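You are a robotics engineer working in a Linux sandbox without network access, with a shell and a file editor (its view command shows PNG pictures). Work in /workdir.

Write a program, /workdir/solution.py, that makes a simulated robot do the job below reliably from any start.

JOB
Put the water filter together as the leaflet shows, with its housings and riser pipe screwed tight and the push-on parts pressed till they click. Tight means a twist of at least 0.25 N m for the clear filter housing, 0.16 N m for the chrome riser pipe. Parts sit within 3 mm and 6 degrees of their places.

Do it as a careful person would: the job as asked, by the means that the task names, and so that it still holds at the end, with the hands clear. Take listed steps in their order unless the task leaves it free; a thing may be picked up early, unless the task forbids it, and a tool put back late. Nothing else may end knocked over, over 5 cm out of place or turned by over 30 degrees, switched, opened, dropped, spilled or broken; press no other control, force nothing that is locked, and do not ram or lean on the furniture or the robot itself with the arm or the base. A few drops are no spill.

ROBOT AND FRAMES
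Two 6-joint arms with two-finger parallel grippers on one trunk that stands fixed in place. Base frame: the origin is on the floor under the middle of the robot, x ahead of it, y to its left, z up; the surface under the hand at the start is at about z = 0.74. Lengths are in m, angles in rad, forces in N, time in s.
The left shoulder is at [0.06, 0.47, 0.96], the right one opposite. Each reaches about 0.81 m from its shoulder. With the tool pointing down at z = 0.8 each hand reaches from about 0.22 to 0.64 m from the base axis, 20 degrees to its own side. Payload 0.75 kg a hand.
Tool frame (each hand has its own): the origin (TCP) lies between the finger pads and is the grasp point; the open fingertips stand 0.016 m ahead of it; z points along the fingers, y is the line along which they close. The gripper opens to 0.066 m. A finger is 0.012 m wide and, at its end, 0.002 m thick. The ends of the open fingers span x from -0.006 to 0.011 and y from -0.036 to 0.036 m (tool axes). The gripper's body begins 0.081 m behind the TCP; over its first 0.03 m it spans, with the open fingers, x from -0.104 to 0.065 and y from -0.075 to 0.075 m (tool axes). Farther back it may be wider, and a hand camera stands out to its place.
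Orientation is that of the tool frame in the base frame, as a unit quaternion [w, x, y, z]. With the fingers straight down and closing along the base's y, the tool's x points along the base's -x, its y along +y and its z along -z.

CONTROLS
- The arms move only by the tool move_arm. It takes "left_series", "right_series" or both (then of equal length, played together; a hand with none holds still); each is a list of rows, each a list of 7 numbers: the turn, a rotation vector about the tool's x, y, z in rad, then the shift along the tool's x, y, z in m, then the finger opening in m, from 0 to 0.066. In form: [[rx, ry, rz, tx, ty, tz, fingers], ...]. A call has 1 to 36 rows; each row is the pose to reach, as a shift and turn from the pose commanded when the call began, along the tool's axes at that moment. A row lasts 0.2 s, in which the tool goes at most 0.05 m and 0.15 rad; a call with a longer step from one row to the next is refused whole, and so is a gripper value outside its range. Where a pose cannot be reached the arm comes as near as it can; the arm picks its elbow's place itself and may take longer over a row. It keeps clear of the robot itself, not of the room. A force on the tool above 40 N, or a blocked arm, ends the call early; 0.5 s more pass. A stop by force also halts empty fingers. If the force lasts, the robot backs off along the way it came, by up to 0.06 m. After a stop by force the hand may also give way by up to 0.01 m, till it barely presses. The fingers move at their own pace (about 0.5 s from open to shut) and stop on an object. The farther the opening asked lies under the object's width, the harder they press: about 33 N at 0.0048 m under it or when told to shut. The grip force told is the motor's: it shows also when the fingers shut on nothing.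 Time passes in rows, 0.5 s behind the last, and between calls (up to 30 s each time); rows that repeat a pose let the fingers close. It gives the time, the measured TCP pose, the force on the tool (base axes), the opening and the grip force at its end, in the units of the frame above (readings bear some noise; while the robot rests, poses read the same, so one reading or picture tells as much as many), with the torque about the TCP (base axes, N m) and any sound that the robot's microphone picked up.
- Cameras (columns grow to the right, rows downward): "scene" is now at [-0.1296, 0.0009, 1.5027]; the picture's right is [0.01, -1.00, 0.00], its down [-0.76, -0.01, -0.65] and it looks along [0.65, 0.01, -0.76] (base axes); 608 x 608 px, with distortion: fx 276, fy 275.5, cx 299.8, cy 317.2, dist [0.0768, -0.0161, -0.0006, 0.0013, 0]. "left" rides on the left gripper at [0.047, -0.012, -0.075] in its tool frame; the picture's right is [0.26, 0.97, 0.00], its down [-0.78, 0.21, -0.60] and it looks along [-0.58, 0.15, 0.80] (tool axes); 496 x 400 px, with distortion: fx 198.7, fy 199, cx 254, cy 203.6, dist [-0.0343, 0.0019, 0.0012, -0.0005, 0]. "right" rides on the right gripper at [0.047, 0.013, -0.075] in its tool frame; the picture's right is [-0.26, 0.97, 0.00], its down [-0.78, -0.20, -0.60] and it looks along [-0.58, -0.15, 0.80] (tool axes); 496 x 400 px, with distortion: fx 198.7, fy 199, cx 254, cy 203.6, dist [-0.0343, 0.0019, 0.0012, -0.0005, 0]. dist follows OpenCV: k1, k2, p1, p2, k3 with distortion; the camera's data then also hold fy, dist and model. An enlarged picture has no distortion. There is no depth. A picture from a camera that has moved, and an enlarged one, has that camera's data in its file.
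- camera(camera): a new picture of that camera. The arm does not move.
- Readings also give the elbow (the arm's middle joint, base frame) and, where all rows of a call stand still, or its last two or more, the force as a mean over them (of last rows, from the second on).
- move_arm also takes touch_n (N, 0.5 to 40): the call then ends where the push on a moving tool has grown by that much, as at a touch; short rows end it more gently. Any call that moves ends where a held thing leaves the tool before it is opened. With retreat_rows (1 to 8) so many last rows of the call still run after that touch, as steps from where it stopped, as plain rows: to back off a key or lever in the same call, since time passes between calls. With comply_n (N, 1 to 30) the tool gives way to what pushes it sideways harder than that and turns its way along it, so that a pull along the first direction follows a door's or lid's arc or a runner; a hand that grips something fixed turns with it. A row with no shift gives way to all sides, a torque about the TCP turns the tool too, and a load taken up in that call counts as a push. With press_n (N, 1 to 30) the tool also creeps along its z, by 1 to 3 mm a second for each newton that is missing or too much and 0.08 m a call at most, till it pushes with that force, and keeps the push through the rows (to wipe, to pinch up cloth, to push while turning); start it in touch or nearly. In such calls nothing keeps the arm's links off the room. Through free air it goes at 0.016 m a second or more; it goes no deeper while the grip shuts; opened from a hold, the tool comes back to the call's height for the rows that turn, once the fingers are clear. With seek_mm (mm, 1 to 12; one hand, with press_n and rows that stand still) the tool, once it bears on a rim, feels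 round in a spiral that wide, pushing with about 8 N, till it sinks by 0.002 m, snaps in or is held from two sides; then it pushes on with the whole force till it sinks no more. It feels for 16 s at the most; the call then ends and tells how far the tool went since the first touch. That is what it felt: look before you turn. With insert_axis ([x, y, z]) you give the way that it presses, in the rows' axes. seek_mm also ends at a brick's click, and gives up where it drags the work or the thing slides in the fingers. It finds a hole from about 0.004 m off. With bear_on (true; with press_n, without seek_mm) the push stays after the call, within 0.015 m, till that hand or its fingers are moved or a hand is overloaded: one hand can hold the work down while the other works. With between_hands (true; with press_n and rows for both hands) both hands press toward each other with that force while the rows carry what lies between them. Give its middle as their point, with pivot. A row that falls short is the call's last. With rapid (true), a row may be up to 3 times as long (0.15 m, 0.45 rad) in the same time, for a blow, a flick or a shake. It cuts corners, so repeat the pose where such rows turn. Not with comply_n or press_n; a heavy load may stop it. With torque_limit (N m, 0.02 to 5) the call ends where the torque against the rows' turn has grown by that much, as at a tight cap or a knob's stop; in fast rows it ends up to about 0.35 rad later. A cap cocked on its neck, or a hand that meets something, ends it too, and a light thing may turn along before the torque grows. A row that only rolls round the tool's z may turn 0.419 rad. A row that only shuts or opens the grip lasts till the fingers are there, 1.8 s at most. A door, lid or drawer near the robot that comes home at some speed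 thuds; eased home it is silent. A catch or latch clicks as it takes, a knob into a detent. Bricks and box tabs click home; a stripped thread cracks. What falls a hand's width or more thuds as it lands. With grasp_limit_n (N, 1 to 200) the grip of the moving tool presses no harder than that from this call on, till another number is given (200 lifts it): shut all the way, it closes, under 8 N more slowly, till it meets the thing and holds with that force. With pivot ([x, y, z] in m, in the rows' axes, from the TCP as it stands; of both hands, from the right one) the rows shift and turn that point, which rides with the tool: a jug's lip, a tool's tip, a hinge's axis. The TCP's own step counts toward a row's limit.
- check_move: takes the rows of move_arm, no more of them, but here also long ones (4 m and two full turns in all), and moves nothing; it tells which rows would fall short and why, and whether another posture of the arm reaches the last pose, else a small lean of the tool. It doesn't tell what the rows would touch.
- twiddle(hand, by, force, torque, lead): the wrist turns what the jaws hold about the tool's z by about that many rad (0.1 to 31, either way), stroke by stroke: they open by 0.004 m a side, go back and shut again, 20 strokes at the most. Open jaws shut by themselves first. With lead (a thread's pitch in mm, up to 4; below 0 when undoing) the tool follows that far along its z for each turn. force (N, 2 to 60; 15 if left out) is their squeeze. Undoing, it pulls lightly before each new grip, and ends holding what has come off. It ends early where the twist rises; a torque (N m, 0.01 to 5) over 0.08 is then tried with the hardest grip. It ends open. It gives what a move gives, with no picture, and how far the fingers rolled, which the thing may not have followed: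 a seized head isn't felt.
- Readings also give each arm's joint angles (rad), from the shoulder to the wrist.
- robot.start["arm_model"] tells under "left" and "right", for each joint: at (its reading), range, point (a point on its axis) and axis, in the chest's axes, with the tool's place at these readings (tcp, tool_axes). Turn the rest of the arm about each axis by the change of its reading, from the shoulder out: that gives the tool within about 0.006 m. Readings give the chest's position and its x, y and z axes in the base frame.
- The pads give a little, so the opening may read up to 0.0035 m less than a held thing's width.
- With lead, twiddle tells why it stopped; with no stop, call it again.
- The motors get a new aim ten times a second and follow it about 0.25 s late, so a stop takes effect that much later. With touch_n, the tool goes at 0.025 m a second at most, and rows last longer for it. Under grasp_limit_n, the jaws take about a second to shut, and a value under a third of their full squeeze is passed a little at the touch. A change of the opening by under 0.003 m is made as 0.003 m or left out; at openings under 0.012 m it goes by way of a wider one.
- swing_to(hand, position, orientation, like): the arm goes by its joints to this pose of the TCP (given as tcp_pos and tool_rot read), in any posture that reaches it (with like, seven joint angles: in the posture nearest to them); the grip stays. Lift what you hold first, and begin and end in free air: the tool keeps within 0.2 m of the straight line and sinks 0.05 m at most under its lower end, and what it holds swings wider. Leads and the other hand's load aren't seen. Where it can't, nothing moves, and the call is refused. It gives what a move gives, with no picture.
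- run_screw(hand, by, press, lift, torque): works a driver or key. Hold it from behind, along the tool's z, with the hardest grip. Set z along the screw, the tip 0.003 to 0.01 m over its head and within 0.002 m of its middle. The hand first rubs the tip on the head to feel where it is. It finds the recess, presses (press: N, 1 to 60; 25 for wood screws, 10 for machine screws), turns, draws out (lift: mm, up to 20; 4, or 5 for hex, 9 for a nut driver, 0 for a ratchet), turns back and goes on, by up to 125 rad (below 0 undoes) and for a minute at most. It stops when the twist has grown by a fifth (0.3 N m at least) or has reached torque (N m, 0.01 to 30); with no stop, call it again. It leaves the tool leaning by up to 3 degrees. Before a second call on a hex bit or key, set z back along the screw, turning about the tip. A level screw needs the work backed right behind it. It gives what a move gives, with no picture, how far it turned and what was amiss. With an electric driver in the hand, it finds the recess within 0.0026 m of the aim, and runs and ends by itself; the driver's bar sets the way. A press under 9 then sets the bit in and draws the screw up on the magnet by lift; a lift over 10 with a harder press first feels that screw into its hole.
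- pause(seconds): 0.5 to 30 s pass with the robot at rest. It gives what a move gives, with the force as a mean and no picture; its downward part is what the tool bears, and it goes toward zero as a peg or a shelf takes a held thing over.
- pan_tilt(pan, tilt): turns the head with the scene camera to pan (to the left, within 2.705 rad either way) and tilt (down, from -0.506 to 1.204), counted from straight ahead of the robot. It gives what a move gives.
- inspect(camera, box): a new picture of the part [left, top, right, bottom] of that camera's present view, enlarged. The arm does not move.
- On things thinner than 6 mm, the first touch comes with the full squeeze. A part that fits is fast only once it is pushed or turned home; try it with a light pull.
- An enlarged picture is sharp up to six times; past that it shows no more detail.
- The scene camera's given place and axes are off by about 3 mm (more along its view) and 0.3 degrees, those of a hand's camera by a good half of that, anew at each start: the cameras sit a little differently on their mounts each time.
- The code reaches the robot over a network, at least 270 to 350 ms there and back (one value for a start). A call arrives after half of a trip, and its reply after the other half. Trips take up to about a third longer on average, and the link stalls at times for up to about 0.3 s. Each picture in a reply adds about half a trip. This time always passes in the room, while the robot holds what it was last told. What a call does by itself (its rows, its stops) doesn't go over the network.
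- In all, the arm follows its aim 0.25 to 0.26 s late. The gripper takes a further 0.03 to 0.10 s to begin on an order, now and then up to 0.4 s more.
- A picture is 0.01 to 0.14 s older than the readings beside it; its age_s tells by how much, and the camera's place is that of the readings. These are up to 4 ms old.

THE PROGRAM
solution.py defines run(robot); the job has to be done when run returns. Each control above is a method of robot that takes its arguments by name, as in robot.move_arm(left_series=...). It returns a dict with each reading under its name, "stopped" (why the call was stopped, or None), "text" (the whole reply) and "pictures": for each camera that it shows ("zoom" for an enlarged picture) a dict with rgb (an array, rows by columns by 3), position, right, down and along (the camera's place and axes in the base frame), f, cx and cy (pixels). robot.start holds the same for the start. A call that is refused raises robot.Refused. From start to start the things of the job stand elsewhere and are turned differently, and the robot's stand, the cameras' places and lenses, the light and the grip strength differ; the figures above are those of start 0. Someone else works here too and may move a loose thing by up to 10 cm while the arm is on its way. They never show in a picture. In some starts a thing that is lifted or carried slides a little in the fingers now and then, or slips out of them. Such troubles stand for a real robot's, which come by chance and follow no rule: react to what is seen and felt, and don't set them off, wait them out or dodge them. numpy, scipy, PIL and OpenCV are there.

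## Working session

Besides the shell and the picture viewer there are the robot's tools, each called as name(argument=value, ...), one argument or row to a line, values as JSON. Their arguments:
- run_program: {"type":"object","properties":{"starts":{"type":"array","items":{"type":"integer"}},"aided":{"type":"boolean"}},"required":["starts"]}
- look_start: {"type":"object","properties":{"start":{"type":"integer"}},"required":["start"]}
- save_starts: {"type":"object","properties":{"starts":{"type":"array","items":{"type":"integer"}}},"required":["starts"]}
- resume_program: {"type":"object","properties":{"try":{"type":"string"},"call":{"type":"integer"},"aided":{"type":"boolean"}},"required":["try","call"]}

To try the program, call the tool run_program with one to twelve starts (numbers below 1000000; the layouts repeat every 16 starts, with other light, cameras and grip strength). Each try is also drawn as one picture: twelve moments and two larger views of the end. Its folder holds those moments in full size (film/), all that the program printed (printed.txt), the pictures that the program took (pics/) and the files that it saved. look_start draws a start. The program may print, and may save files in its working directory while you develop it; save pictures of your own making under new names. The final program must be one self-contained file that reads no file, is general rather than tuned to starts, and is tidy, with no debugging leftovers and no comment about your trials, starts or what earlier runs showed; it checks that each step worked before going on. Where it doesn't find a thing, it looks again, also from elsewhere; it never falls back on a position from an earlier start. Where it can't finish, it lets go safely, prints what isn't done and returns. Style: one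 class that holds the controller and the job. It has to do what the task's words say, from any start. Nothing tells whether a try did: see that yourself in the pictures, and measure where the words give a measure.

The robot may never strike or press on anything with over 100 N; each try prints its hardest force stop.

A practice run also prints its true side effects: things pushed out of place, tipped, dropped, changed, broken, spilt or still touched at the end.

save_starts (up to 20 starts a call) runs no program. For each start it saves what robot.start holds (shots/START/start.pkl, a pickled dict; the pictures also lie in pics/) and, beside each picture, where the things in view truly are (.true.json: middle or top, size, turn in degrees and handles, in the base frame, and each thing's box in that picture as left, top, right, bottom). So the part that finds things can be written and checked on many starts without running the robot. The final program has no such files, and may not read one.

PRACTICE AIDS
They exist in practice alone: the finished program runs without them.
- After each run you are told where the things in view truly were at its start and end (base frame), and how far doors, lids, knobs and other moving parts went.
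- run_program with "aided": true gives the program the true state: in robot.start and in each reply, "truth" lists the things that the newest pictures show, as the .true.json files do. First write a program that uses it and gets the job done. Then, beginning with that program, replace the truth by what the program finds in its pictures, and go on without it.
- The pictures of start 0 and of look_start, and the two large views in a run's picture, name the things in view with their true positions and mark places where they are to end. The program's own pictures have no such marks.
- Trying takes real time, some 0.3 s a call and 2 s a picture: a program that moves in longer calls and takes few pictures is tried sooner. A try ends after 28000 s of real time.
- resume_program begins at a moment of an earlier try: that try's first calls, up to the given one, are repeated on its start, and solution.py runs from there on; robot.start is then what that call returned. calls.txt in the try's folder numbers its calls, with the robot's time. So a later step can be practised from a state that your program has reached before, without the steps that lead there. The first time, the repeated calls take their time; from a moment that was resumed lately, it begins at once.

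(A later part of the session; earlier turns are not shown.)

```bash
cd /workdir && sed -n 1,520p prog/f_job.py
```

```text
class FilterJob:
    """Controller and job. A step that goes wrong raises RuntimeError; it is then cleared up and tried again."""

    def __init__(self, robot):
        self.robot, self.reading, self.snapped = robot, None, False
        self.lenses = {camera: as_view(picture) for camera, picture in robot.start["pictures"].items()}
        self.state, self.cov = np.zeros(len(DOUBT)), np.diag(DOUBT ** 2)
        self.arms = {hand: SimpleNamespace(q=None, command=None, bias=np.zeros(6), opening=WIDE, load=None, halted=False,
                                           unlucky=[], white=None) for hand in HANDS}
        self.note(robot.start)
        for hand, arm in self.arms.items():
            arm.mount = inv(forward(hand, arm.q)) @ self.lenses[hand].told
        self.steps = [[SimpleNamespace(**vars(step), part=None, turned=0, fast=False, done=False) for step in group]
                      for group in LEAFLET_STEPS]
        self.parts = [SimpleNamespace(kind=step.kind, shape=SHAPES[step.kind], pose=None, seat=None, last=None, missed=[])
                      for group in self.steps for step in group]
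        self.props, self.assembly, self.built_in, self.front, self.drags = [], BASE, [], DECK[0], 0

    # ------------------------------------------------------------ what is known

    def note(self, reading):
        self.reading = reading
        self.snapped |= "snap" in str(reading.get("heard"))
        for hand, arm in self.arms.items():
            q = np.delete(reading[hand + "_joint angles"], 2)
            J, miss = jacobian(hand, q)[3:], reading[hand + "_tcp_pos"] - forward(hand, q)[:3, 3]
            arm.q = q + J.T @ np.linalg.solve(J @ J.T + 0.035 * np.eye(3), miss)

    def base(self, state=None):
        x, y, turn = (self.state if state is None else state)[:3]
        return at(x, y, TABLE) @ rz(turn)

    def tool(self, hand, q=None, state=None):
        """Where the tool truly is at these joint readings."""
        error = (self.state if state is None else state)[SLOTS[hand]]
        return at(*error[12:]) @ forward(hand, (self.arms[hand].q if q is None else q) + error[:6])

    def joints(self, hand, T):
        """The joint readings at which the tool truly has the pose T."""
        error = self.state[SLOTS[hand]]
        return inverse(hand, at(*-error[12:]) @ T) - error[:6]

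    def camera_pose(self, view, state):
        error = state[SLOTS[view.camera]]
        if view.camera == "scene":
            return self.lenses["scene"].told @ nudge(error) @ inv(self.lenses["scene"].told) @ view.told
        return self.tool(view.camera, view.q, state) @ inv(forward(view.camera, view.q)) @ view.told @ nudge(error[6:12])

    def things(self, *without):
        """All that stands on the table, but for these parts (and the base, if BASE is among them)."""
        for part in self.parts:
            if part.seat is not None:
                part.pose = self.base() @ part.seat
        things = self.props + [SimpleNamespace(shape=BASE, pose=self.base())] + self.parts
        return [thing for thing in things
                if thing.pose is not None and not any(other is thing or other is thing.shape for other in without)]

    def loose(self, kind=None):
        return [part for part in self.parts if part.pose is not None and part.seat is None and kind in (None, part.kind)]

    # ------------------------------------------------------------ moving

    def resync(self, hand):
        """Makes the robot's aim known again, by sending the arm to where it is, or else a little higher."""
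        arm = self.arms[hand]
        for rise in (0, 0.015, 0.04):
            q = arm.q + np.linalg.pinv(jacobian(hand, arm.q), 0.02) @ [0, 0, 0, rise / 2, 0, rise]
            arm.command, arm.bias = q + slack(hand, q)[0], np.zeros(6)
            T = forward(hand, arm.command)
            with suppress(self.robot.Refused):
                return self.note(self.robot.swing_to(
                    hand=hand, position=T[:3, 3].tolist(), like=np.insert(arm.command, 2, 0).tolist(),
                    orientation=np.roll(Rotation.from_matrix(T[:3, :3]).as_quat(), 1).tolist()))
        raise RuntimeError(f"the {hand} arm is stuck")

    def drive(self, hand, commands, **options):
        """Plays joint commands as rows of tool poses."""
        arm, stops = self.arms[hand], np.array([self.arms[hand].command, *commands])
        if np.isnan(stops).any():
            raise RuntimeError(f"a pose is out of the {hand} arm's reach")
        counts = strides(forward(hand, stops)).astype(int) + 1
        rows = np.concatenate([np.linspace(a, b, count + 1)[1:] for a, b, count in zip(stops, stops[1:], counts)])
        for batch in np.array_split(rows, (len(rows) + 35) // 36):
            series = size_of(inv(forward(hand, arm.command)) @ forward(hand, batch))
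            self.note(self.robot.move_arm(**{hand + "_series": np.insert(series, 6, arm.opening, 1).tolist()}, **options))
            arm.command, stopped = batch[-1], self.reading["stopped"]
            arm.halted = bool(stopped)
            if stopped or "out of reach" in self.reading["text"]:
                self.resync(hand)
                raise RuntimeError(stopped or f"the {hand} arm fell short")

    def follow(self, hand, path, learn=0.0):
        """Takes the joints along a path, leading each by its sag, its friction and what earlier misses taught."""
        arm, commands = self.arms[hand], []
        sag, friction = slack(hand, arm.q)
        side = np.clip((arm.command - arm.q - sag - arm.bias) / friction, -1, 1)
        for before, q in zip([arm.q, *path], path):
            side = np.clip(side + (q - before) / 0.0006, -1, 1)
            sag, friction = slack(hand, q)
            commands.append(q + sag + arm.bias + side * friction)
        self.drive(hand, commands)
        arm.bias = np.clip(arm.bias + learn * (path[-1] - arm.q), -0.008, 0.008)

    def move(self, hand, T, step=0.015, learn=0.0):
        self.follow(hand, self.joints(hand, between(self.tool(hand), T, step)), learn)

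    def settle(self, hand, T, tolerance, tries=4, tip=np.zeros(3)):
        """Moves in free air until the readings agree with the pose, at this point of the tool's frame."""
        for _ in range(tries):
            miss = apply(self.tool(hand), tip) - apply(T, tip)
            if norm(miss * [1, 1, 0.5]) < tolerance and norm(size_of(inv(T) @ self.tool(hand))[:3]) < 20 * tolerance:
                break
            if abs(self.arms[hand].bias).max() > 0.0075:
                self.resync(hand)
            self.move(hand, T, learn=0.3)

    def pushing(self, hand, T, force):
        """The joint command with which the tool, held at the pose T, exerts this force."""
        q = self.joints(hand, T)
        J, (sag, friction) = jacobian(hand, q), slack(hand, q)
        side = np.clip(3 * np.linalg.solve(J, np.r_[0, 0, 0, unit(force)]), -1, 1)
        return q + sag + self.arms[hand].bias + side * friction + J[3:].T @ force / STIFFNESS

    def press(self, hand, T, newtons):
        command = self.pushing(hand, T, -newtons * UP)
        self.drive(hand, [*np.linspace(self.arms[hand].command, command, 5)[1:], command])

    def relax(self, hand):
        arm = self.arms[hand]
        self.drive(hand, np.linspace(arm.command, arm.q + slack(hand, arm.q)[0] + arm.bias, 3)[1:])

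    def grip(self, hand, opening, squeeze=200):
        self.arms[hand].opening = min(opening, WIDE)
        self.drive(hand, [self.arms[hand].command], grasp_limit_n=squeeze)

    def grips(self, hand, width):
        return max(width - 0.005, 0.0008) < self.reading[hand + "_opening"] < width + 0.003

    def backed(self, hand, tools, distance=STANDOFF):
        """Tool poses drawn back along the tool, or rather upward where that would straighten the wrist or meet the deck."""
        back = tools @ at(z=-STANDOFF)
        upward = ~(self.joints(hand, back)[..., 4] > 0.3) | (depth_in(ROBOT_RELIEF, apply(back, BODY)) > 0)
        return at(*np.moveaxis(distance * unit(3 * upward[..., None] * UP - tools[..., :3, 2]), -1, 0)) @ tools

    def close_in(self, hand, T):
        """Moves on to a grasp, but no deeper once the fingertips bear on what the part lies on."""
        self.move(hand, self.backed(hand, T, 0.009), 0.008)
        bearing_on = self.reading[hand + "_ft_force"][2] + 10
        for distance in (0.0045, 0.002, 0):
            if self.reading[hand + "_ft_force"][2] < bearing_on:
                self.move(hand, self.backed(hand, T, distance))

    def creep(self, hand, rise):
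        """Moves up or down with a light force, by about rise or till the tool gets no farther. Gives how far it got."""
        T, way, gone, gained = self.tool(hand), np.sign(rise), 0.0, np.inf
        while gone < abs(rise) and gained > 0.0015:
            self.press(hand, at(z=way * (gone + 0.003)) @ T, -3 * way)
            gained = way * (self.tool(hand) - T)[2, 3] - gone
            gone += gained
        return gone

    def let_go(self, hand, width):
        """Opens the fingers and draws them back."""
        self.relax(hand)
        self.grip(hand, width + PLAY)
        self.arms[hand].load = None
        self.move(hand, self.backed(hand, self.tool(hand)))

    def route(self, hand, target):
        """Joint angles that lead up, across and down to a tool pose, over the things on the table."""
        arm, goal = self.arms[hand], self.joints(hand, target)
        if np.isnan(goal).any():
            raise RuntimeError(f"a pose is out of the {hand} arm's reach")
        points = np.r_[BODY, fingers_at(max(arm.opening - PLAY, 0))[::5]]
        if arm.load:
            points = np.r_[points, apply(inv(arm.load.grasp), arm.load.part.shape.hull[::4])]
        heights = widened(relief(self.things()), 0.028)
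        roomy, best = np.maximum(heights + 0.025, CRUISE), (np.inf, None)

        def rising(q, level):
            T = self.tool(hand, q)
            ladder = self.joints(hand, at(z=np.arange(0.025, level - apply(T, points)[:, 2].min() + 0.02, 0.025)) @ T)
            return [q, *ladder[np.cumsum(strain(ladder)) < np.inf]]

        for level, arch in product((0, CRUISE, 0.89, 0.92, 0.95), (0, 0.12, 0.3)):
            up, down = rising(arm.q, level), rising(goal, level)
            share = np.linspace(0, 1, 40)[:, None]
            across = up[-1] + share * (down[-1] - up[-1]) - arch * np.sqrt(4 * share * (1 - share)) * np.eye(6)[1]
            tools = self.tool(hand, across)
            swept = np.concatenate([apply(tools, points), apply(links(hand, across)[1], FOREARM)], 1)
            depth = over(depth_in(roomy, swept)) + 10 * over(depth_in(heights, swept))
            cost = 1000 * depth[1:] @ norm(np.diff(swept[..., :2], axis=0)).max(1) + 0.08 * len(up + down) + 3 * arch
            if cost < best[0]:
                gone = np.r_[0, np.cumsum(strides(tools))]
                marks = np.linspace(0, gone[-1], int(gone[-1] * 1.15) + 3)[1:]
                best = (cost, [*up[1:], *np.transpose([np.interp(marks, gone, joint) for joint in across.T]), *down[-2::-1]])
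        return np.array(best[1])

    def travel(self, hand, T, give_way=True):
        path, other = self.route(hand, T), OTHER[hand]
        if give_way and arms_gap(hand, path, self.arms[other].q) < ARMS_APART:
            self.park(other)
        self.arms[hand].bias = np.zeros(6)
        self.follow(hand, path)

    def park(self, hand):
        T = at(0.27, -0.6 * SIDE[hand], 1.1) @ aim(-0.3 * SIDE[hand], 0)
        if norm(self.tool(hand)[:3, 3] - T[:3, 3]) > 0.04:
            self.travel(hand, T, give_way=False)

    def effort(self, hand, tools, widths, maps, rise=0.0):
        """The cost of each tool pose, from which the arm must also be able to draw back, and to rise by so much."""
        q = self.joints(hand, tools)
        lean = np.arccos(np.clip(-tools[..., 2, 2], -1, 1))
        off_deck = (tools[..., 0, 3] > DECK[0] + 0.06) | (tools[..., 2, 3] > 0.9)
        cost = np.where((lean < 1.42) & off_deck, strain(q) + 2 * over(lean - 0.9), np.inf)
        for T in self.arms[hand].unlucky:
            cost += 1.2 * ((norm((tools - T)[..., :3, 3]) < 0.09) & (norm((tools - T)[..., :3, :3]).max(-1) < 0.35))
        fine = cost < 8
        for others in [self.backed(hand, tools[fine])] + [at(z=rise) @ tools[fine]] * (rise > 0):
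            cost[fine] += 0.3 * strain(self.joints(hand, others))
        fine = cost < 8
        cost[fine] += crowding(maps, hand, q[fine], tools[fine], np.broadcast_to(widths, cost.shape)[fine])
        return np.where(fine, cost, np.inf)

    # ------------------------------------------------------------ looking

    def present_view(self, camera):
        """A camera's lens at its present pose."""
        view = SimpleNamespace(**vars(self.lenses[camera]), camera=camera)
        if camera != "scene":
            view.q = self.arms[camera].q
            view.told = forward(camera, view.q) @ self.arms[camera].mount
        view.pose = self.camera_pose(view, self.state)
        return view

    def picture(self, camera, point, size):
        """An enlarged picture of so many metres round a point."""
        whole = self.present_view(camera)
        frame = np.array(whole.rgb.shape[1::-1])
        half = np.minimum(max(size / 2 * scale_at(whole, point), frame[0] / 12), frame / 2)
        middle = np.clip(project(whole, point), half, frame - half)
        box = np.r_[middle - half, middle + half].astype(int).tolist()
        view = as_view(self.robot.inspect(camera=camera, box=box)["pictures"]["zoom"])
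        view.camera, view.play = camera, 0.0015
        if camera in HANDS:
            view.q = self.arms[camera].q = inverse(camera, view.told @ inv(self.arms[camera].mount))
        view.pose = self.camera_pose(view, self.state)
        return view

    def screen(self, views, *without):
        """Tells the views what stands in their way."""
        heights, arms, loads = relief(self.things(*without)), [], []
        for hand, arm in self.arms.items():
            frames = links(hand, arm.q + self.state[SLOTS[hand]][:6])
            arms.append(((*frames[:3], self.tool(hand)), self.reading[hand + "_opening"]))
            if arm.load and not any(arm.load.part is other for other in without):
                loads.append(SimpleNamespace(shape=arm.load.part.shape, pose=self.tool(hand) @ inv(arm.load.grasp)))
        for view in views:
            view.hides = blocker(view.pose[:3, 3], heights, arms, loads)
        return views

    def sight(self, view):
        """Finds the base in a picture, and learns from it where the base, the camera and its arm truly are."""
        self.cov += np.diag(DRIFT ** 2)
        view.pose, view.play, view.on_base, base = self.camera_pose(view, self.state), 1e-5, None, self.base()
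        self.screen([view], BASE, *self.built_in)
        centre = apply(base, self.assembly.centre)
        H = np.transpose([size_of(about(-centre, view.pose @ inv(self.camera_pose(view, state)) @ self.base(state) @ inv(base)))
< truncated lines 272-274 >
...pread + resting_prior(0.001, 0.001, 0.003, 0.003))
        if found.quality < 0.27 or found.count < 25:
            return False
        total = spread + 4 * found.cov + resting_prior(0.0002, 0.0002, 0.001, 0.001)
        total *= max(1.0, found.offset @ inv(total) @ found.offset / 25)
        gain = self.cov @ H.T @ inv(total)
        self.state, self.cov = self.state + gain @ found.offset, self.cov - gain @ total @ gain.T
        view.on_base = inv(found.pose) @ view.pose
        return True

    def views_of_seat(self, point, size):
        """Pictures from all the cameras that face a point of the base, each placed by the base that it shows."""
        views = [self.picture(camera, point, size) for camera in ("scene", *HANDS)
                 if camera == "scene" or self.faces(camera, point, 0)]
        if not any([self.sight(view) for view in views]):
            raise RuntimeError("the base isn't where it was")
        for view in views:
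            placed = view.on_base is not None
            view.pose = self.base() @ view.on_base if placed else self.camera_pose(view, self.state)
            view.play = 0.00015 if placed else 0.0015
        return views

    def faces(self, hand, point, border):
        view = self.present_view(hand)
        u, v = project(view, point) / view.rgb.shape[1::-1]
        return 0 < apply(inv(view.pose), point)[2] < 0.55 and border < u < 1 - border and border < v < 1 - 7 * border

    def look(self, hand, point, distance, turns=(-0.5, 0, 0.5), leans=(0.3, 0.6, 0.9), rolls=(0, PI), beside=None):
        """Points a hand's camera at a point, from the easiest of these directions that has a free view.

        beside is a path that the other arm is about to take, and that is to be kept free.
        """
        arm, maps = self.arms[hand], obstacles(self.things())
        turn, lean, roll, farther = grid(turns, leans, rolls, (1, 1.2, 1.45, 1.8)).T
        spot = apply(arm.mount, distance * farther[:, None] * unit(np.array([0, -0.55, 1])))
        tools = at(*point) @ aim(bearing(point - SHOULDER[hand]) + turn, lean, roll) @ at(*-spot.T)
        cost = self.effort(hand, tools, WIDE, maps) + 3 * farther + 100 * over(0.9 - apply(tools, FINGERS)[..., 2].min(1))
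        scene = unit(self.lenses["scene"].told[:3, 3] - point)
        arms = [] if beside is None else [(links(OTHER[hand], beside[-1]), self.reading[OTHER[hand] + "_opening"])]
        for k in np.flatnonzero(cost < np.inf):
            eye, q = apply(tools[k], arm.mount[:3, 3]), self.joints(hand, tools[k])
            cost[k] += 3 * blocker(eye, maps[6], arms, [])(point[None] + 0.045 * unit(eye - point))[0]
            cost[k] += 0.2 * abs(q - arm.q).max() + 30 * over(0.11 - norm(np.cross(skeleton(hand, q) - point, scene)).min())
            if arms and arms_gap(OTHER[hand], beside, q) < ARMS_APART + 0.01:
                cost[k] = np.inf
        if cost.min() < np.inf:
            arm.opening = WIDE
            self.travel(hand, tools[cost.argmin()])
        return cost.min() < np.inf

    def calibrate(self, hand):
        """Learns the errors of an arm and of its camera, and how white looks to it, from pictures of the base."""
        centre, whites = apply(self.base(), 0.04 * UP), []
        for turn, lean, roll in ((0, 0.3, 0), (0.7, 0.7, 0), (0.5, 0.6, 1.3), (-0.5, 0.6, -1.3), (-0.7, 0.7, 0), (0, 0.8, 2.5)):
            if self.look(hand, centre, 0.2, (turn, turn / 2), (lean, lean + 0.2), (roll,)):
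                view = self.picture(hand, centre, 0.6)
                if self.sight(view):
                    whites.append(white_in(view.rgb) / np.median(view.rgb))
        self.park(hand)
        if len(whites) < 3:
            raise RuntimeError(f"the {hand} hand's camera didn't find the base")
        self.arms[hand].white = np.median(whites, 0)

    # ------------------------------------------------------------ finding things

    def paints_of(self, view):
        """A picture's paints on the free part of the table."""
        if view.camera == "scene":
            paints = paints_in(view.rgb, white_in(view.rgb))
        else:
            rows, columns = view.rgb.shape[:2]
            points = on_level(view, grid(np.linspace(0, rows, 60), np.linspace(0, columns, 60))[:, ::-1], TABLE + 0.03)
            free = (points[:, 0] > self.front - 0.02) & (abs(points[:, :2]) < [0.92, 0.66]).all(1) & ~view.hides(points)
            free = cv2.resize(cv2.erode(np.uint8(free.reshape(60, 60)), np.ones((3, 3))), (columns, rows))
            paints = paints_in(view.rgb, self.arms[view.camera].white * np.median(view.rgb))
            paints = {name: paint * free for name, paint in paints.items()}
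        for thing in self.things(GREEN_BOARD, BEIGE_BOARD):
            strike_out(view, paints, thing.shape, thing.pose)
        return paints

    def survey_table(self):
        """Finds the table's edge, the leaflet, the base and the boards. Gives the plan view that shows them."""
        for hand in HANDS:
            self.park(hand)
        plan = plan_view([self.picture("scene", np.array([x, y, TABLE]), size) for x, y, size in TILES])
        paints = paints_in(plan.rgb, white_in(plan.rgb))
        rows = np.flatnonzero(paints["wood"].mean(1) > 80).max() - 22
        plan.rgb, plan.camera, paints = plan.rgb[:rows], "scene", {name: paint[:rows] for name, paint in paints.items()}
        self.front, self.props = on_level(plan, np.array([0, rows]), TABLE)[0], []
        for thing in (LEAFLET, GREEN_BOARD, BEIGE_BOARD):
            score, T = locate_large(plan, paints, thing, 0.6)
            if score > 0.9:
                self.props.append(SimpleNamespace(shape=thing, pose=T))
                strike_out(plan, paints, thing, T)
        if not self.state.any() or not self.sight(self.picture("scene", self.base()[:3, 3], 0.4)):
            paints = paints_in(plan.rgb, white_in(plan.rgb))
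            score, T = locate_large(plan, paints, self.assembly, PI)
            if score < 1.2:
                raise RuntimeError("the base isn't found")
            self.shift_base(T, 0.01)
            self.sight(self.picture("scene", T[:3, 3], 0.4))
        return plan

    def shift_base(self, T, doubt):
        self.state[:3] = *T[:2, 3], bearing(T[:3, 0])
        self.doubt_base(doubt)

    def doubt_base(self, shift):
        self.cov[:3, :3] += np.diag([shift, shift, 5 * shift]) ** 2

    def examine(self, part, view, paints, seed, closely):
        """Looks with a second camera at a place where a part's paint shows, and fits the part to both pictures."""
        point = on_level(view, seed, TABLE + 0.03)
        camera = nearest_hand(point) if view.camera == "scene" else "scene"
        if camera in HANDS and closely:
            self.look(camera, point, 0.22, turns=(-0.9, 0.9))
        elif camera in HANDS and (not self.faces(camera, point, 0.08)
                                  or self.screen([self.present_view(camera)])[0].hides(point[None])):
            self.look(camera, point, 0.33)
        second = self.screen([self.picture(camera, point, 2 * part.shape.radius + 0.1)])
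        score, T = locate([view] + second, paints, part.kind, seed, relief(self.things()))
        refuted = sum(T is not None and norm(apply(T, part.shape.centre) - place) < 0.012 for place in part.missed)
        return SimpleNamespace(score=score, rank=score - 0.3 * refuted, pose=T, seed=seed)

    def find(self, part, view, paints):
        """Looks for a part at the patches of its paint in the view, and where it was last seen."""
        finds = []
        for seed in patches(view, paints, part.shape, 4) + ([] if part.last is None else [project(view, part.last)]):
            if in_frame(view, seed) and all(find.rank < SURE for find in finds):
                finds.append(self.examine(part, view, paints, seed, False))
        if finds and all(find.rank < SURE for find in finds):
            finds.append(self.examine(part, view, paints, max(finds, key=lambda find: find.rank).seed, True))
        finds = [find for find in finds if find.score > PLAUSIBLE]
        if finds:
            part.pose = max(finds, key=lambda find: find.rank).pose
            strike_out(view, paints, part.shape, part.pose)

    def survey(self, plan):
        """Checks the loose parts that are known, and looks for the others: from above, then from the hands."""
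        for part in self.loose():
            found = track(self.screen([plan], part), part.shape, part.pose, resting_prior(0.002, 0.001, 0.01, 0.03))
            if found.quality < 0.3:
                part.pose, part.last = None, apply(part.pose, part.shape.centre)
        plan.hides, paints = None, self.paints_of(plan)
        missing = sorted((part for part in self.parts if part.pose is None), key=lambda part: list(SHAPES).index(part.kind))
        for part in missing:
            self.find(part, plan, paints)
        for hand, (x, y) in product(HANDS, ((0.45, 0), (0.42, 0.3), (0.65, 0.2), (0.3, 0.1))):
            missing, point = [part for part in missing if part.pose is None], np.array([x, -y * SIDE[hand], TABLE])
            if missing and self.look(hand, point, 0.33, leans=(0.2, 0.5)):
                view = self.screen([self.picture(hand, point, 0.5)])[0]
                paints = self.paints_of(view)
                for part in missing:
                    self.find(part, view, paints)

    # ------------------------------------------------------------ planning

    def grasp_costs(self, kind, T, maps, rise=0.05, hands=HANDS):
        """For each hand, the cost of each grasp on a part at the pose T, from where it is also to rise."""
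        poses, widths, _ = grasps(kind)
        return {hand: self.effort(hand, T @ poses, widths[:, None], maps, rise) for hand in hands}

    def seat_costs(self, step, maps):
        z = step.rest if step.strokes else max(step.seat, step.rest - 0.003) if step.shoulder else step.rest
        return self.grasp_costs(step.kind, self.base() @ at(step.x, 0, z), maps, step.stops[0] + 0.02 - z)

    def rests(self, part, maps, hands, ways=None):
        """Ways to put a part down on free, level places within easy reach of these hands: (pose, how risky).

        It may roll or topple, and close to the deck no hand gets at it any more.
        """
        places = grid(np.arange(max(self.front + 0.02, DECK[0] + 0.11), 0.7, 0.015), np.arange(-0.5, 0.5, 0.015), [0])
        places[:, 2] = maps[-2][cells(places)]
        level = np.isclose(maps[2], TABLE) | (abs(maps[2] - TABLE - 0.008) < 0.0015)
        room = np.minimum(*[cv2.distanceTransform(np.uint8(area), cv2.DIST_L2, 5)[cells(places)] * CELL + spare
                            for area, spare in ((level, 0.015), (maps[2] < TABLE + 0.013, 0))])
        cost = np.where(room > 0.03, -2 * np.minimum(room - part.shape.radius, 0.07), np.inf)
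        far = np.max([norm(places[:, :2] - SHOULDER[hand][:2]) for hand in hands], 0)
        brink = over(max(self.front + 0.06, DECK[0] + 0.16) - places[:, 0])
        cost += abs(far - 0.4) + 5 * over(far - 0.68) + 2 * brink
        for _ in range(9):
            if cost.min() == np.inf:
                return
            spot, risk = places[cost.argmin()], 30 * brink[cost.argmin()]
            cost[norm(places - spot) < 0.06] = np.inf
            for turn, span, _ in ways or RESTS[part.kind]:
                for T in at(*spot) @ rz(np.arange(0, max(span, 0.1), PI / 6)) @ laid(part.shape, turn):
                    points = apply(T, part.shape.hull)
                    if depth_in(maps[6], points) < 0.0015 and points[:, 0].min() > self.front - 0.005:
                        yield T, risk + round(1 - turn[2, 2]) * (4 if part.kind == "knob" else 1)

    def plan(self, step, part, detour, margin=14, without=()):
        """The best way to take a part to its seat, with the gripper's body a margin (mm) off other things.

        A detour may first put the part down once or twice, to grip it anew.
        """
        kind, maps = part.kind, obstacles(self.things(part, *without))
        maps[14] = maps[margin]
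        places, plans = self.seat_costs(step, maps), []
        flips = [np.eye(4)] + [at(z=0.08) @ rx(PI)] * (HOLDS[kind] is CARTRIDGE_HOLDS)
        for T in part.pose @ np.array(flips):
            picks = self.grasp_costs(kind, T, maps)
            plans.append(SimpleNamespace(**best_pair(kind, picks, places), start=T, rest=None))
            hands = {min(HANDS, key=lambda hand: costs[hand].min()) for costs in (picks, places)}
            if not detour or min(picks[hand].min() for hand in HANDS) == np.inf:
                continue
            rests = [(rest, risk, self.grasp_costs(kind, rest, maps, hands=hands))
                     for rest, risk in self.rests(part, maps, hands)]
            goals = places
            for _ in range(2 * bool(rests)):
                onward = []
                for rest, risk, there in rests:
                    first, remaining = best_pair(kind, picks, there), best_pair(kind, there, goals)["cost"] + 1 + risk
                    first["cost"] += remaining
                    plans.append(SimpleNamespace(**first, start=T, rest=rest))
                    onward.append({hand: there[hand] + remaining + 2 for hand in hands})
                goals = {hand: np.min([costs[hand] for costs in onward], 0) for hand in hands}
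        best = min(plans, key=lambda plan: plan.cost)
        best.step, best.part = step, part
        return best

    def plan_aside(self, part):
        """The best way to move a part to a free place."""
        maps, plans = obstacles(self.things(part)), [SimpleNamespace(cost=np.inf)]
        picks = self.grasp_costs(part.kind, part.pose, maps)
        hands = [min(HANDS, key=lambda hand: picks[hand].min())]
        for rest, risk in self.rests(part, maps, hands):
            pair = best_pair(part.kind, picks, self.grasp_costs(part.kind, rest, maps, hands=hands))
            plans.append(SimpleNamespace(**{**pair, "cost": pair["cost"] + risk}, part=part, start=part.pose, rest=rest))
        return min(plans, key=lambda plan: plan.cost)

    def make_room(self, plan):
        """This plan, or one that first moves a neighbour of its part aside, if that makes it much easier."""
        plans, points = [plan], apply(plan.part.pose, plan.part.shape.hull)
        for other in self.loose():
            if other is not plan.part and norm(apply(other.pose, other.shape.hull)[:, None] - points).min() < 0.06:
                eased = self.plan(plan.step, plan.part, True, without=[other]).cost + 3
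                if eased < plan.cost:
                    plans.append(self.plan_aside(other))
                    plans[-1].cost += eased
        return min(plans, key=lambda plan: plan.cost)

    def next_plan(self, steps):
        """The best move for any of these steps; seats far from the hand go first, so that it needn't reach over others."""
        def order(plan):
            return plan.cost - 15 * norm(apply(self.base(), np.array([plan.step.x, 0, 0])) - SHOULDER[plan.hand])
```

```bash
cd /workdir && sed -n 520,1013p prog/f_job.py
```

```text
        plans = [self.plan(step, part, False) for step in steps for part in self.loose(step.kind)]
        if not plans:
            raise RuntimeError(f"the {steps[0].kind} isn't found")
        best = min(plans, key=order)
        for bearable, margin in ((6, 14), (100, 6), (100, 2)):
            if min(plan.cost for plan in plans + [best]) > bearable:
                plans = [self.plan(steps[0], part, True, margin) for part in self.loose(steps[0].kind)] + plans
                best = min(plans, key=order)
                best = self.make_room(best) if best.cost > 8 else best
        if best.cost == np.inf:
            raise RuntimeError(f"no grasp takes the {best.part.kind} to its seat")
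        return best

    # ------------------------------------------------------------ handling

    def take(self, plan):
        """Picks the part up. Gives False if it lies too far from where the plan expects it."""
        hand, part, arm = plan.hand, plan.part, self.arms[plan.hand]
        arm.opening = min(plan.width + PLAY, WIDE)
        self.travel(hand, self.backed(hand, plan.start @ plan.grasp))
        centre = apply(plan.start, part.shape.centre)
        views = self.screen([self.picture(camera, centre, 2 * part.shape.radius + 0.07) for camera in (hand, "scene")], part)
        views[0].play = 0.0003
        found = track(views, part.shape, plan.start, resting_prior(0.007, 0.003, 0.05, 0.1))
        if found.quality < 0.27 - 0.02 * min(len(part.missed), 3):
            part.pose, part.last, part.missed = None, centre, part.missed + [centre]
            raise RuntimeError(f"the {part.kind} isn't where it was")
        part.pose, T = found.pose, found.pose @ plan.grasp
        if norm(found.offset[3:]) > 0.012 or norm(found.offset[:3]) > 0.25:
            return False
        self.settle(hand, self.backed(hand, T, 0.03), 0.0012)
        self.close_in(hand, T)
        self.grip(hand, 0)
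        grasp = inv(part.pose) @ self.tool(hand)
        grasp = grasp @ at(y=(inv(grasp) @ plan.grasp)[1, 3])
        arm.load, part.pose, part.last = SimpleNamespace(part=part, grasp=grasp, width=plan.width), None, centre
        if self.grips(hand, plan.width):
            self.move(hand, at(z=0.04) @ self.tool(hand), 0.01)
        if not self.grips(hand, plan.width):
            raise RuntimeError(f"the {part.kind} isn't in the fingers")
        return True

    def measure_load(self, hand, views, slip):
        """Finds how the part sits in the fingers: about slip off, or else slid or swung. Gives whether it was made out."""
        load, tool = self.arms[hand].load, self.tool(hand)
        T = tool @ inv(load.grasp)
        load.part.last = apply(T, load.part.shape.centre)
        if not self.grips(hand, load.width):
            raise RuntimeError(f"the {load.part.kind} has left the fingers")
        spread = np.kron(np.eye(2), tool[:3, :3])
        spread[3:, :3] = np.cross(tool[:3, :3].T, load.part.last - tool[:3, 3]).T
        spread *= np.array([0.01, 0.01, 0.01, 0.001, 0.001, 0.001]) + slip * np.array([4, 25, 4, 1, 0.25, 1])
        rolls = SPOUT_ROLLS if load.part.kind == "spout" else np.zeros(1)
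        spread = np.c_[spread, rolls.std() / 2 * np.r_[T[:3, 2], np.cross(T[:3, 2], load.part.last - T[:3, 3])]]
        pads = apply(inv(load.grasp), load.grasp[2, 3] * UP)
        guesses = [at(z=-slid) @ T for slid in (0, 0.012, 0.024, -0.012, 0.036) if abs(slid) < 0.8 * load.part.shape.radius]
        guesses += [tool @ about(pads, ry(sense * swing)) @ inv(load.grasp) for swing, sense in grid(SWINGS, (-1, 1))]
        views, fits = self.screen(views, load.part), []
        for guess in guesses:
            if all(worth < 0.3 for worth, _ in fits):
                found = max((track(views, load.part.shape, guess @ rz(roll), spread @ spread.T) for roll in rolls),
                            key=lambda result: result.quality)
                fits.append((found.quality - 0.1 * bool(fits), found))
        worth, found = max(fits, key=lambda fit: fit[0])
        if worth < 0.22:
            return False
        load.grasp = inv(found.pose) @ tool
        if found.pose[:3, 2] @ T[:3, 2] < np.cos(SWINGS[1]):
            raise RuntimeError(f"the {load.part.kind} has swung round in the fingers")
        return True

    def put_down(self, hand, rest):
        """Lowers the held part to a resting pose: by sight if it can be made out, and in the end by touch."""
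        load = self.arms[hand].load
        self.travel(hand, at(z=0.03) @ rest @ load.grasp)
        centre = apply(at(z=0.03) @ rest, load.part.shape.centre)
        if self.measure_load(hand, [self.picture(camera, centre, 0.16) for camera in (hand, "scene")], 0.004):
            self.settle(hand, at(z=0.012) @ rest @ load.grasp, 0.0015)
            self.move(hand, rest @ load.grasp, 0.004)
        self.creep(hand, TABLE - 0.01 - self.tool(hand)[2, 3])
        load.part.pose = rest
        self.let_go(hand, load.width)

    def approach_seat(self, hand, point, T):
        """Takes a hand to a pose over a point, which the other hand's camera watches from out of its way."""
        watch = partial(self.look, OTHER[hand], point, 0.36, leans=(0.7, 1.0))
        watch()
        path = self.route(hand, T)
        if arms_gap(hand, path, self.arms[OTHER[hand]].q) < ARMS_APART:
            watch(turns=(-1, -0.5, 0, 0.5, 1), beside=path)
        self.travel(hand, T)

    def insert(self, hand, step, spin):
        """Brings the held part over its seat, lines it up by sight and lowers it."""
        load, slip = self.arms[hand].load, 0.004
        inward = unit((SHOULDER[hand] - apply(self.base(), np.array([step.x, 0, 0]))) * [1, 1, 0])

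        def seat(z, lead=0.0):
            return at(*lead * inward) @ self.base() @ at(step.x, 0, z) @ rz(spin)

        def hover(z, tolerance, tries, lead=0.0):
            self.settle(hand, seat(z, lead) @ load.grasp, tolerance, tries, inv(load.grasp)[:3, 3])

        heights = [step.stops[0] + 0.018] + [stop + 0.007 for stop in step.stops]
        self.approach_seat(hand, seat(step.stops[-1])[:3, 3], seat(heights[0]) @ load.grasp)
        for lead in step.lead * np.resize([1, 1.7, 0], 7):
            for z in heights + heights[-1:] * 2:
                hover(z, 0.002, 2)
                views, before = self.views_of_seat(seat(z)[:3, 3], 0.2), load.grasp
                if not self.measure_load(hand, views, slip):
                    raise RuntimeError(f"the {step.kind} can't be made out in the fingers")
                change, slip = size_of(before @ inv(load.grasp)), 0.001
                if z == heights[-1] and norm(change[3:]) < 0.001 and norm(change[:3]) < 0.03:
                    break
                hover(z, 0.002, 2)
            hover(step.stops[-1] + 0.003, 0.0009, 5, lead)
            if self.lower(hand, step, seat(0, lead)):
                load.part.seat = at(step.x, 0, step.rest) @ rz(spin)
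                return
            self.move(hand, at(z=0.008) @ self.tool(hand), 0.004)
            heights, slip = heights[-1:], 0.002
        raise RuntimeError(f"the {step.kind} doesn't go on its seat")

    def lower(self, hand, step, seat):
        """Lowers the held part the last bit, and presses it if it is a push fit. Gives whether it went in."""
        grasp = self.arms[hand].load.grasp
        self.snapped = False
        self.move(hand, at(z=step.rest) @ seat @ grasp, 0.003)
        if step.kind == "ring":
            return True
        for newtons in (4, 9, 14, 19, 22) if step.shoulder else (3, 7):
            self.press(hand, at(z=step.seat if step.shoulder else step.rest) @ seat @ grasp, newtons)
            height = (self.tool(hand) @ inv(grasp))[2, 3] - TABLE - step.rest
            if self.snapped or (height < 0.0025 and not step.shoulder) or (height > 0.003 and newtons > 5):
                break
        self.relax(hand)
        self.doubt_base(0.0007)
        step.fast = self.snapped and bool(step.shoulder)
        return step.fast or height <= 0.003

    def push_home(self, step):
        """Presses a push-on part with the fingertips on its shoulder."""
        (z, width), part = step.shoulder, step.part
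        maps, options = obstacles(self.things(part)), []
        for hand, lean, roll in product(HANDS, LEANS[:6], (0, PI)):
            grasp = rz(AZIMUTHS) @ hold(z + 0.003 * np.sin(lean), lean, roll, 0.016) @ at(-0.002 * np.cos(roll) * (lean > 0))
            tools = part.pose @ grasp
            cost = self.effort(hand, tools, width, maps) + 2 * lean
            options.append((cost.min(), hand, tools[cost.argmin()]))
        cost, hand, T = min(options, key=lambda option: option[0])
        if cost == np.inf:
            raise RuntimeError(f"no hand reaches the {part.kind} to press it")
        self.arms[hand].opening, self.snapped = width + PLAY if width else 0, False
        self.travel(hand, self.backed(hand, T))
        self.views_of_seat(part.pose[:3, 3], 0.2)
        self.settle(hand, at(z=0.004) @ T @ at(z=-0.02 * bool(width)), 0.001)
        self.settle(hand, at(z=0.004) @ T, 0.001, 2)
        self.grip(hand, 0)
        self.move(hand, T, 0.002)
        for newtons in (10, 18, 24, 29, 33):
            if not self.snapped:
                self.press(hand, at(z=-0.002) @ T, newtons)
        self.relax(hand)
        self.doubt_base(0.002)
        step.fast = self.snapped
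        self.grip(hand, width + PLAY if width else 0)
        self.move(hand, at(z=0.004) @ self.tool(hand), 0.004)
        self.move(hand, self.backed(hand, self.tool(hand)))

    def plan_strokes(self, part, how):
        """The best way to turn a fitted part: hand, grasp, the heading where a stroke begins, and its length."""
        maps, options = obstacles(self.things(part)), []
        foot = at(*part.pose[:3, 3])
        for hand, lean, roll in product(HANDS, LEANS[:7], (0, PI)):
            grasp = hold(how.z, lean, roll, how.reach)
            if in_gripper(apply(inv(grasp), part.shape.hull), how.width + 0.003, 0.001 * (how.width > 0.02)).any():
                continue
            headings = bearing(foot[:3, 3] - SHOULDER[hand]) + np.arange(-27, 28) * 0.1
            tools = foot @ rz(headings) @ grasp
            costs = self.effort(hand, tools, how.width, maps)
            costs[1:][abs(np.diff(self.joints(hand, tools), axis=0)).max(1) > 0.3] = np.inf
            cost, first, last = best_stretch(costs, (3, 5, 7, 10, 14, 18, 24, 32, 44))
            options.append((cost + lean, hand, grasp, headings[last], headings[last] - headings[first]))
        cost, *best = min(options, key=lambda option: option[0])
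        if cost == np.inf:
            raise RuntimeError(f"no hand has room to turn the {part.kind}")
        return best

    def twist(self, hand):
        """The clockwise torque about the vertical that the hand exerts, from the part of it along the tool."""
        along = self.tool(hand)[:3, 2]
        return (along @ self.reading[hand + "_moment"] + 0.03) / along[2]

    def reach_round(self, part, how):
        """Puts open fingers round a fitted part. Gives the hand, its pose for each angle turned, and a stroke's length."""
        hand, grasp, start, longest = self.plan_strokes(part, how)

        def tools(turned):
            return at(*apply(self.base(), part.seat[:3, 3])) @ rz(start - turned) @ grasp

        self.arms[hand].opening = min(how.width + PLAY + 0.004, WIDE)
        self.travel(hand, self.backed(hand, tools(0)))
        self.views_of_seat(part.pose[:3, 3], 0.2)
        self.doubt_base(0.003)
        self.settle(hand, self.backed(hand, tools(0), 0.035), 0.002)
        self.move(hand, tools(0), 0.01)
        return hand, tools, longest

    def rethread(self, step):
        """Tries a threaded part with a light pull. One that has dropped past its thread comes up, and is set on anew."""
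        part, how, depth = step.part, step.strokes[0], step.rest - step.seat
        part.seat[2, 3] = step.seat
        hand, tools, _ = self.reach_round(part, how)
        self.settle(hand, tools(0), 0.001, 3)
        self.grip(hand, 0)
        gripped = self.tool(hand)
        if self.grips(hand, how.width) and self.creep(hand, depth + 0.001) > 0.6 * depth:
            self.press(hand, at(z=depth) @ gripped, 3)
            step.turned = 0
        part.seat[2, 3] = step.seat if step.turned else step.rest
        self.let_go(hand, how.width)

    def turn(self, step, how, angle):
        """Turns a fitted part clockwise, stroke by stroke, by angle or till it is tight. Gives whether it is."""
        part, peaks = step.part, [0]
        hand, tools, longest = self.reach_round(part, how)
        opening = self.arms[hand].opening
        while True:
            if len(peaks) % 4 == 0:
                self.sight(self.picture("scene", self.base()[:3, 3], 0.36))
                self.doubt_base(0.002)
            self.settle(hand, tools(0), 0.0015, 2)
            self.grip(hand, 0, how.squeeze)
            if not self.grips(hand, how.width):
                raise RuntimeError(f"the {part.kind} isn't between the fingers")
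            span = min(angle, longest)
            arc = np.linspace(0, span, int(span / 0.1) + 2)
            peaks.append(0)
            for piece in np.array_split(arc[1:], len(arc) // 2 if how.tight else 1):
                self.follow(hand, self.joints(hand, at(z=-step.pitch * piece / 2 / PI) @ tools(piece)))
                peaks[-1] = max(peaks[-1], self.twist(hand) / how.tight) if how.tight else 0
                if peaks[-1] > BEYOND_DOUBT:
                    break
            angle, step.turned = angle - piece[-1] * (peaks[-1] <= 1), step.turned + piece[-1]
            part.seat = part.seat @ rz(-piece[-1])
            part.seat[2, 3] = max(part.seat[2, 3] - step.pitch * piece[-1] / 2 / PI, step.seat)
            tight = sum(peak > BEYOND_DOUBT for peak in peaks[-6:]) == 3 or min(peaks[-7:]) > 1
            if tight or angle < 0.02:
                self.let_go(hand, how.width)
                return tight
            self.relax(hand)
            self.grip(hand, opening)
            self.follow(hand, self.joints(hand, tools(arc[arc < piece[-1]][::-1])), learn=0.3)

    def seat_of(self, step, z):
        """Where a part is on the base, if it is on its seat with its foot near the height z. Else None."""
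        part = step.part
        part.seat[2, 3] = z
        for hand in (None, nearest_hand(apply(self.base(), part.seat[:3, 3]))):
            point = apply(self.base() @ part.seat, part.shape.centre / 2)
            if hand:
                self.look(hand, point, 0.2, leans=(0.6, 0.9))
            views = self.screen(self.views_of_seat(point, 0.2), part)
            found = track(views, part.shape, self.base() @ part.seat, resting_prior(0.0015, 0.003, 0.03, 0.15))
            seat = inv(self.base()) @ found.pose
            if found.quality > 0.25 and norm(seat[:2, 3] - [step.x, 0]) < 0.0028 and seat[2, 2] > np.cos(0.09):
                return seat
        return None

    def check(self, step, z):
        seat = self.seat_of(step, z)
        if seat is None:
            raise RuntimeError(f"the {step.kind} isn't on its seat")
        return seat

    def screw(self, step):
        coarse, fine = step.strokes
        if not step.turned and self.check(step, step.rest)[2, 3] < step.rest - 0.004:
            self.rethread(step)
        if coarse.angle - step.turned > 0.3:
            self.turn(step, coarse, coarse.angle - step.turned)
        step.fast = self.turn(step, fine, fine.angle)
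        if not step.fast:
            self.rethread(step)
            raise RuntimeError(f"the {step.kind} doesn't get tight")

    def secure(self, step):
        """Screws or presses a part that has been put on, and checks that it is home."""
        part = step.part
        if step.strokes and not step.fast:
            self.screw(step)
        if step.shoulder and not step.fast:
            self.check(step, step.rest)
            self.push_home(step)
        seat = self.check(step, step.seat)
        if abs(seat[2, 3] - step.seat) > (0.004 if step.fast else 0.002):
            raise RuntimeError(f"the {part.kind} isn't home")
        if part.kind == "spout" and abs(bearing(seat[:3, 0])) > 0.1:
            print("The spout has clicked on askew, and can't be turned any more.")
        if step.strokes:
            self.built_in.append(part)
            self.assembly = shape(*self.assembly.pieces, *[moved(piece, part.seat) for piece in part.shape.pieces])
        step.done = True

    # ------------------------------------------------------------ bringing the base within reach

    def reach_cost(self, bases):
        """How hard it is to get the parts to their seats with the base at each of these poses."""
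        cost = np.zeros(len(bases))
        for step in sum(self.steps, []):
            where, far = apply(bases, np.array([[step.x, 0, 0]]))[:, 0, :2], {}
            for hand in HANDS:
                way = where - SHOULDER[hand][:2]
                aside = abs(wrap(bearing(way) - bearing(where - bases[:, :2, 3])))
                far[hand] = (over(norm(way) - np.minimum(step.reach, step.behind + 0.16 * aside)) / 0.015) ** 2
            hands = [nearest_hand(part.pose[:3, 3]) for part in self.loose(step.kind)] or HANDS
            cost += np.mean([np.minimum(far[hand], far[OTHER[hand]] + 0.6) for hand in hands], 0)
        return cost

    def plan_drag(self):
        """The first of up to three pivots about the base's ends that are worth making: end, angle, hand and grasp."""
        taken = widened(relief(self.things(BASE)), 0.008) > TABLE + 0.002
        taken[:cells(np.array([self.front + 0.005, 0]))[0]] = True
        rim = BASE.hull[(abs(BASE.hull[:, :2]) > [0.153, 0.041]).any(1)][::2]
        states, options, now = [(0, 0, self.base(), None)], [], self.reach_cost(self.base()[None])[0]
        for _ in range(3 * (now > 3)):
            following = []
            for (_, paid, T, first), end, sense in product(states, (-1, 1), (-1, 1)):
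                angles = sense * 0.06 * np.arange(11)
                poses = T @ about(np.array([-end * PIVOT_X, 0, 0]), rz(angles))
                boss = apply(poses, np.array([[end * BOSS_X[2], 0, 0]]))[:, 0, :2]
                within_reach = np.max([np.cumprod(norm(boss - SHOULDER[hand][:2]) < 0.735) for hand in HANDS], 0)
                overlap = taken[cells(apply(poses, rim))].sum(1)
                possible = np.flatnonzero(within_reach * np.cumprod(overlap <= overlap[0]))[2:]
                following += [(paid + 2.5 + 3 * abs(angle) + left, paid + 2.5 + 3 * abs(angle), U, first or (end, angle))
                              for angle, U, left in zip(angles[possible], poses[possible], self.reach_cost(poses[possible]))]
            states = sorted(following, key=lambda state: state[0])[:40]
            options += [(cost, first) for cost, _, _, first in states if cost < now]
        for first in dict.fromkeys(first for _, first in sorted(options)):
            cost, hand, grasp = self.plan_boss_grip(*first)
            if cost < np.inf:
                return (*first, hand, grasp)
        return None

    def plan_boss_grip(self, end, angle):
        """The cost, the hand and the grasp, in the base's frame, for pulling one end round by its boss."""
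        maps, options = obstacles(self.things(BASE)), []
        own = widened(relief([SimpleNamespace(shape=BASE, pose=self.base())]), 0.014)
        turned = self.base() @ about(np.array([-end * PIVOT_X, 0, 0]), rz(angle))
        for hand, lean, roll in product(HANDS, (0.4, 0.6, 0.7, 0.8, 0.9, 1.0), (0, PI)):
            grasp = at(end * BOSS_X[2]) @ rz(AZIMUTHS) @ hold(0.0395, lean, roll, 0.0104)
            cost = 3 * abs(np.sin(AZIMUTHS)) + sum(self.effort(hand, T @ grasp, BOSS_WIDTH, maps) for T in (self.base(), turned))
            cost[depth_in(own, apply(self.base() @ grasp, BODY)) > -0.006] = np.inf
            options.append((cost.min(), hand, grasp[cost.argmin()]))
        return min(options, key=lambda option: option[0])

    def drag(self, end, angle, hand, grasp):
        """Pivots the base about one end, pulling no harder than it takes."""
        pivot, boss, before = np.array([-end * PIVOT_X, 0, 0]), np.array([end * BOSS_X[2], 0, 0]), self.base()
        self.arms[hand].opening = BOSS_WIDTH + PLAY + 0.004
        self.travel(hand, self.backed(hand, before @ grasp))
        self.views_of_seat(apply(before, boss), 0.25)
        before, turned, newtons = self.base(), 0.0, 7.0
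        self.settle(hand, self.backed(hand, before @ grasp, 0.025), 0.001)
        self.move(hand, before @ grasp, 0.008)
        self.grip(hand, 0)
        try:
            while abs(turned) < abs(angle) - 0.015 and newtons < 20 and self.grips(hand, BOSS_WIDTH):
                T = before @ about(pivot, rz(turned + 0.03 * np.sign(angle)))
                command = self.pushing(hand, T @ grasp, newtons * end * np.sign(angle) * T[:3, 1] + 3 * UP)
                self.drive(hand, np.linspace(self.arms[hand].command, command, 4)[1:])
                now = bearing(end * (apply(inv(before) @ self.tool(hand) @ inv(grasp), boss) - pivot))
                newtons, turned = newtons + np.clip(1.5 - 50 * abs(now - turned), -1.5, 1.5), now
        finally:
            self.shift_base(before @ about(pivot, rz(turned)), 0.006)
            self.let_go(hand, BOSS_WIDTH + 0.004)
        self.views_of_seat(self.base()[:3, 3], 0.4)

    # ------------------------------------------------------------ the job

    def advance(self, steps):
        """Makes one move toward these steps."""
        drag = self.plan_drag() if self.drags < 9 and all(part.seat is None for part in self.parts) else None
        if drag:
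            self.drags += 1
            return self.drag(*drag)
        for step in steps:
            if step.part:
                return self.secure(step)
        plan = self.next_plan(steps)
        if not self.take(plan):
            return
        if plan.rest is not None:
            return self.put_down(plan.hand, plan.rest @ rz(plan.spin))
        self.insert(plan.hand, plan.step, plan.spin)
        plan.step.part = plan.part
        self.let_go(plan.hand, plan.width)
        self.secure(plan.step)

    def free_hands(self):
        """Puts down what is held and draws the fingers off what they grip."""
        for hand, arm in self.arms.items():
            if arm.load and self.grips(hand, arm.load.width) and not arm.halted:
                self.set_aside(hand)
            elif arm.load or arm.opening == 0:
                self.let_go(hand, max(self.reading[hand + "_opening"], arm.load.width if arm.load else 0))

    def review(self, step):
        """Counts a part that was put on as loose again, if it hasn't stayed on its seat or its thread hasn't taken."""
        part = step.part
        if step.fast or (step.strokes and 0 < step.turned < step.strokes[0].angle):
            return
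        seat = self.seat_of(step, part.seat[2, 3])
        if step.turned:
            stays = seat is None or seat[2, 3] < step.rest - 0.002
        else:
            stays = seat is not None and seat[2, 3] < (step.rest if step.strokes or step.shoulder else step.seat) + 0.002
        if stays:
            return
        part.pose, part.last = None if seat is None else self.base() @ seat, apply(self.base() @ part.seat, part.shape.centre)
        part.seat, step.part, step.turned = None, None, 0

    def recover(self):
        """After a mishap: gets the hands clear and finds out where things are."""
        self.free_hands()
        self.doubt_base(0.003)
        plan = self.survey_table()
        for step in sum(self.steps, []):
            if step.part and not step.done:
                self.review(step)
        self.survey(plan)

    def set_aside(self, hand):
        """Puts the held part down on a free place: so that it rests, or failing that, as it hangs in the fingers."""
        load, maps = self.arms[hand].load, obstacles(self.things())
        resting = RESTS[load.part.kind], np.zeros(1) if load.part.kind == "spout" else AZIMUTHS, 0
        hanging = [(aim(0, 0.2) @ inv(load.grasp), 2 * PI, 1)], np.zeros(1), 0.006
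        for ways, spins, gap in (resting, hanging):
            options = [(np.inf, None)]
            for rest, risk in self.rests(load.part, maps, [hand], ways):
                spun = at(z=gap) @ rest @ rz(spins)
                cost = self.effort(hand, spun @ load.grasp, load.width, maps) + risk
                options.append((cost.min(), spun[cost.argmin()]))
            cost, rest = min(options, key=lambda option: option[0])
            if cost < np.inf:
                return self.put_down(hand, rest)
        raise RuntimeError(f"there is no place to put the {load.part.kind} down")

    def prepare(self):
        for hand in HANDS:
            self.resync(hand)
        self.survey_table()
        for hand in HANDS:
            self.calibrate(hand)
        self.survey(self.survey_table())

    def run(self):
        mishaps, ready, lost = 0, False, False
        for _ in range(MOST_MOVES):
            steps = next(([step for step in group if not step.done] for group in self.steps
                          if not all(step.done for step in group)), None)
            if steps is None or mishaps == MOST_MISHAPS:
                break
            try:
                if not ready:
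                    self.prepare()
                    ready = True
                elif lost:
                    self.recover()
                lost = False
                self.advance(steps)
            except (RuntimeError, self.robot.Refused) as mishap:
                print(f"Trying again: {mishap}.")
                mishaps, lost = mishaps + 1, True
                for hand, arm in self.arms.items():
                    arm.unlucky.append(self.tool(hand))
        self.finish()

    def finish(self):
        for _ in range(3):
            try:
                self.free_hands()
                for hand in HANDS:
                    self.park(hand)
                break
            except (RuntimeError, self.robot.Refused) as mishap:
                print(f"The hands aren't clear yet: {mishap}.")
        undone = [step.kind for step in sum(self.steps, []) if not step.done]
        print("Not fitted: " + ", ".join(undone) + "." if undone else "The water filter is assembled.")


def run(robot):
    FilterJob(robot).run()
```

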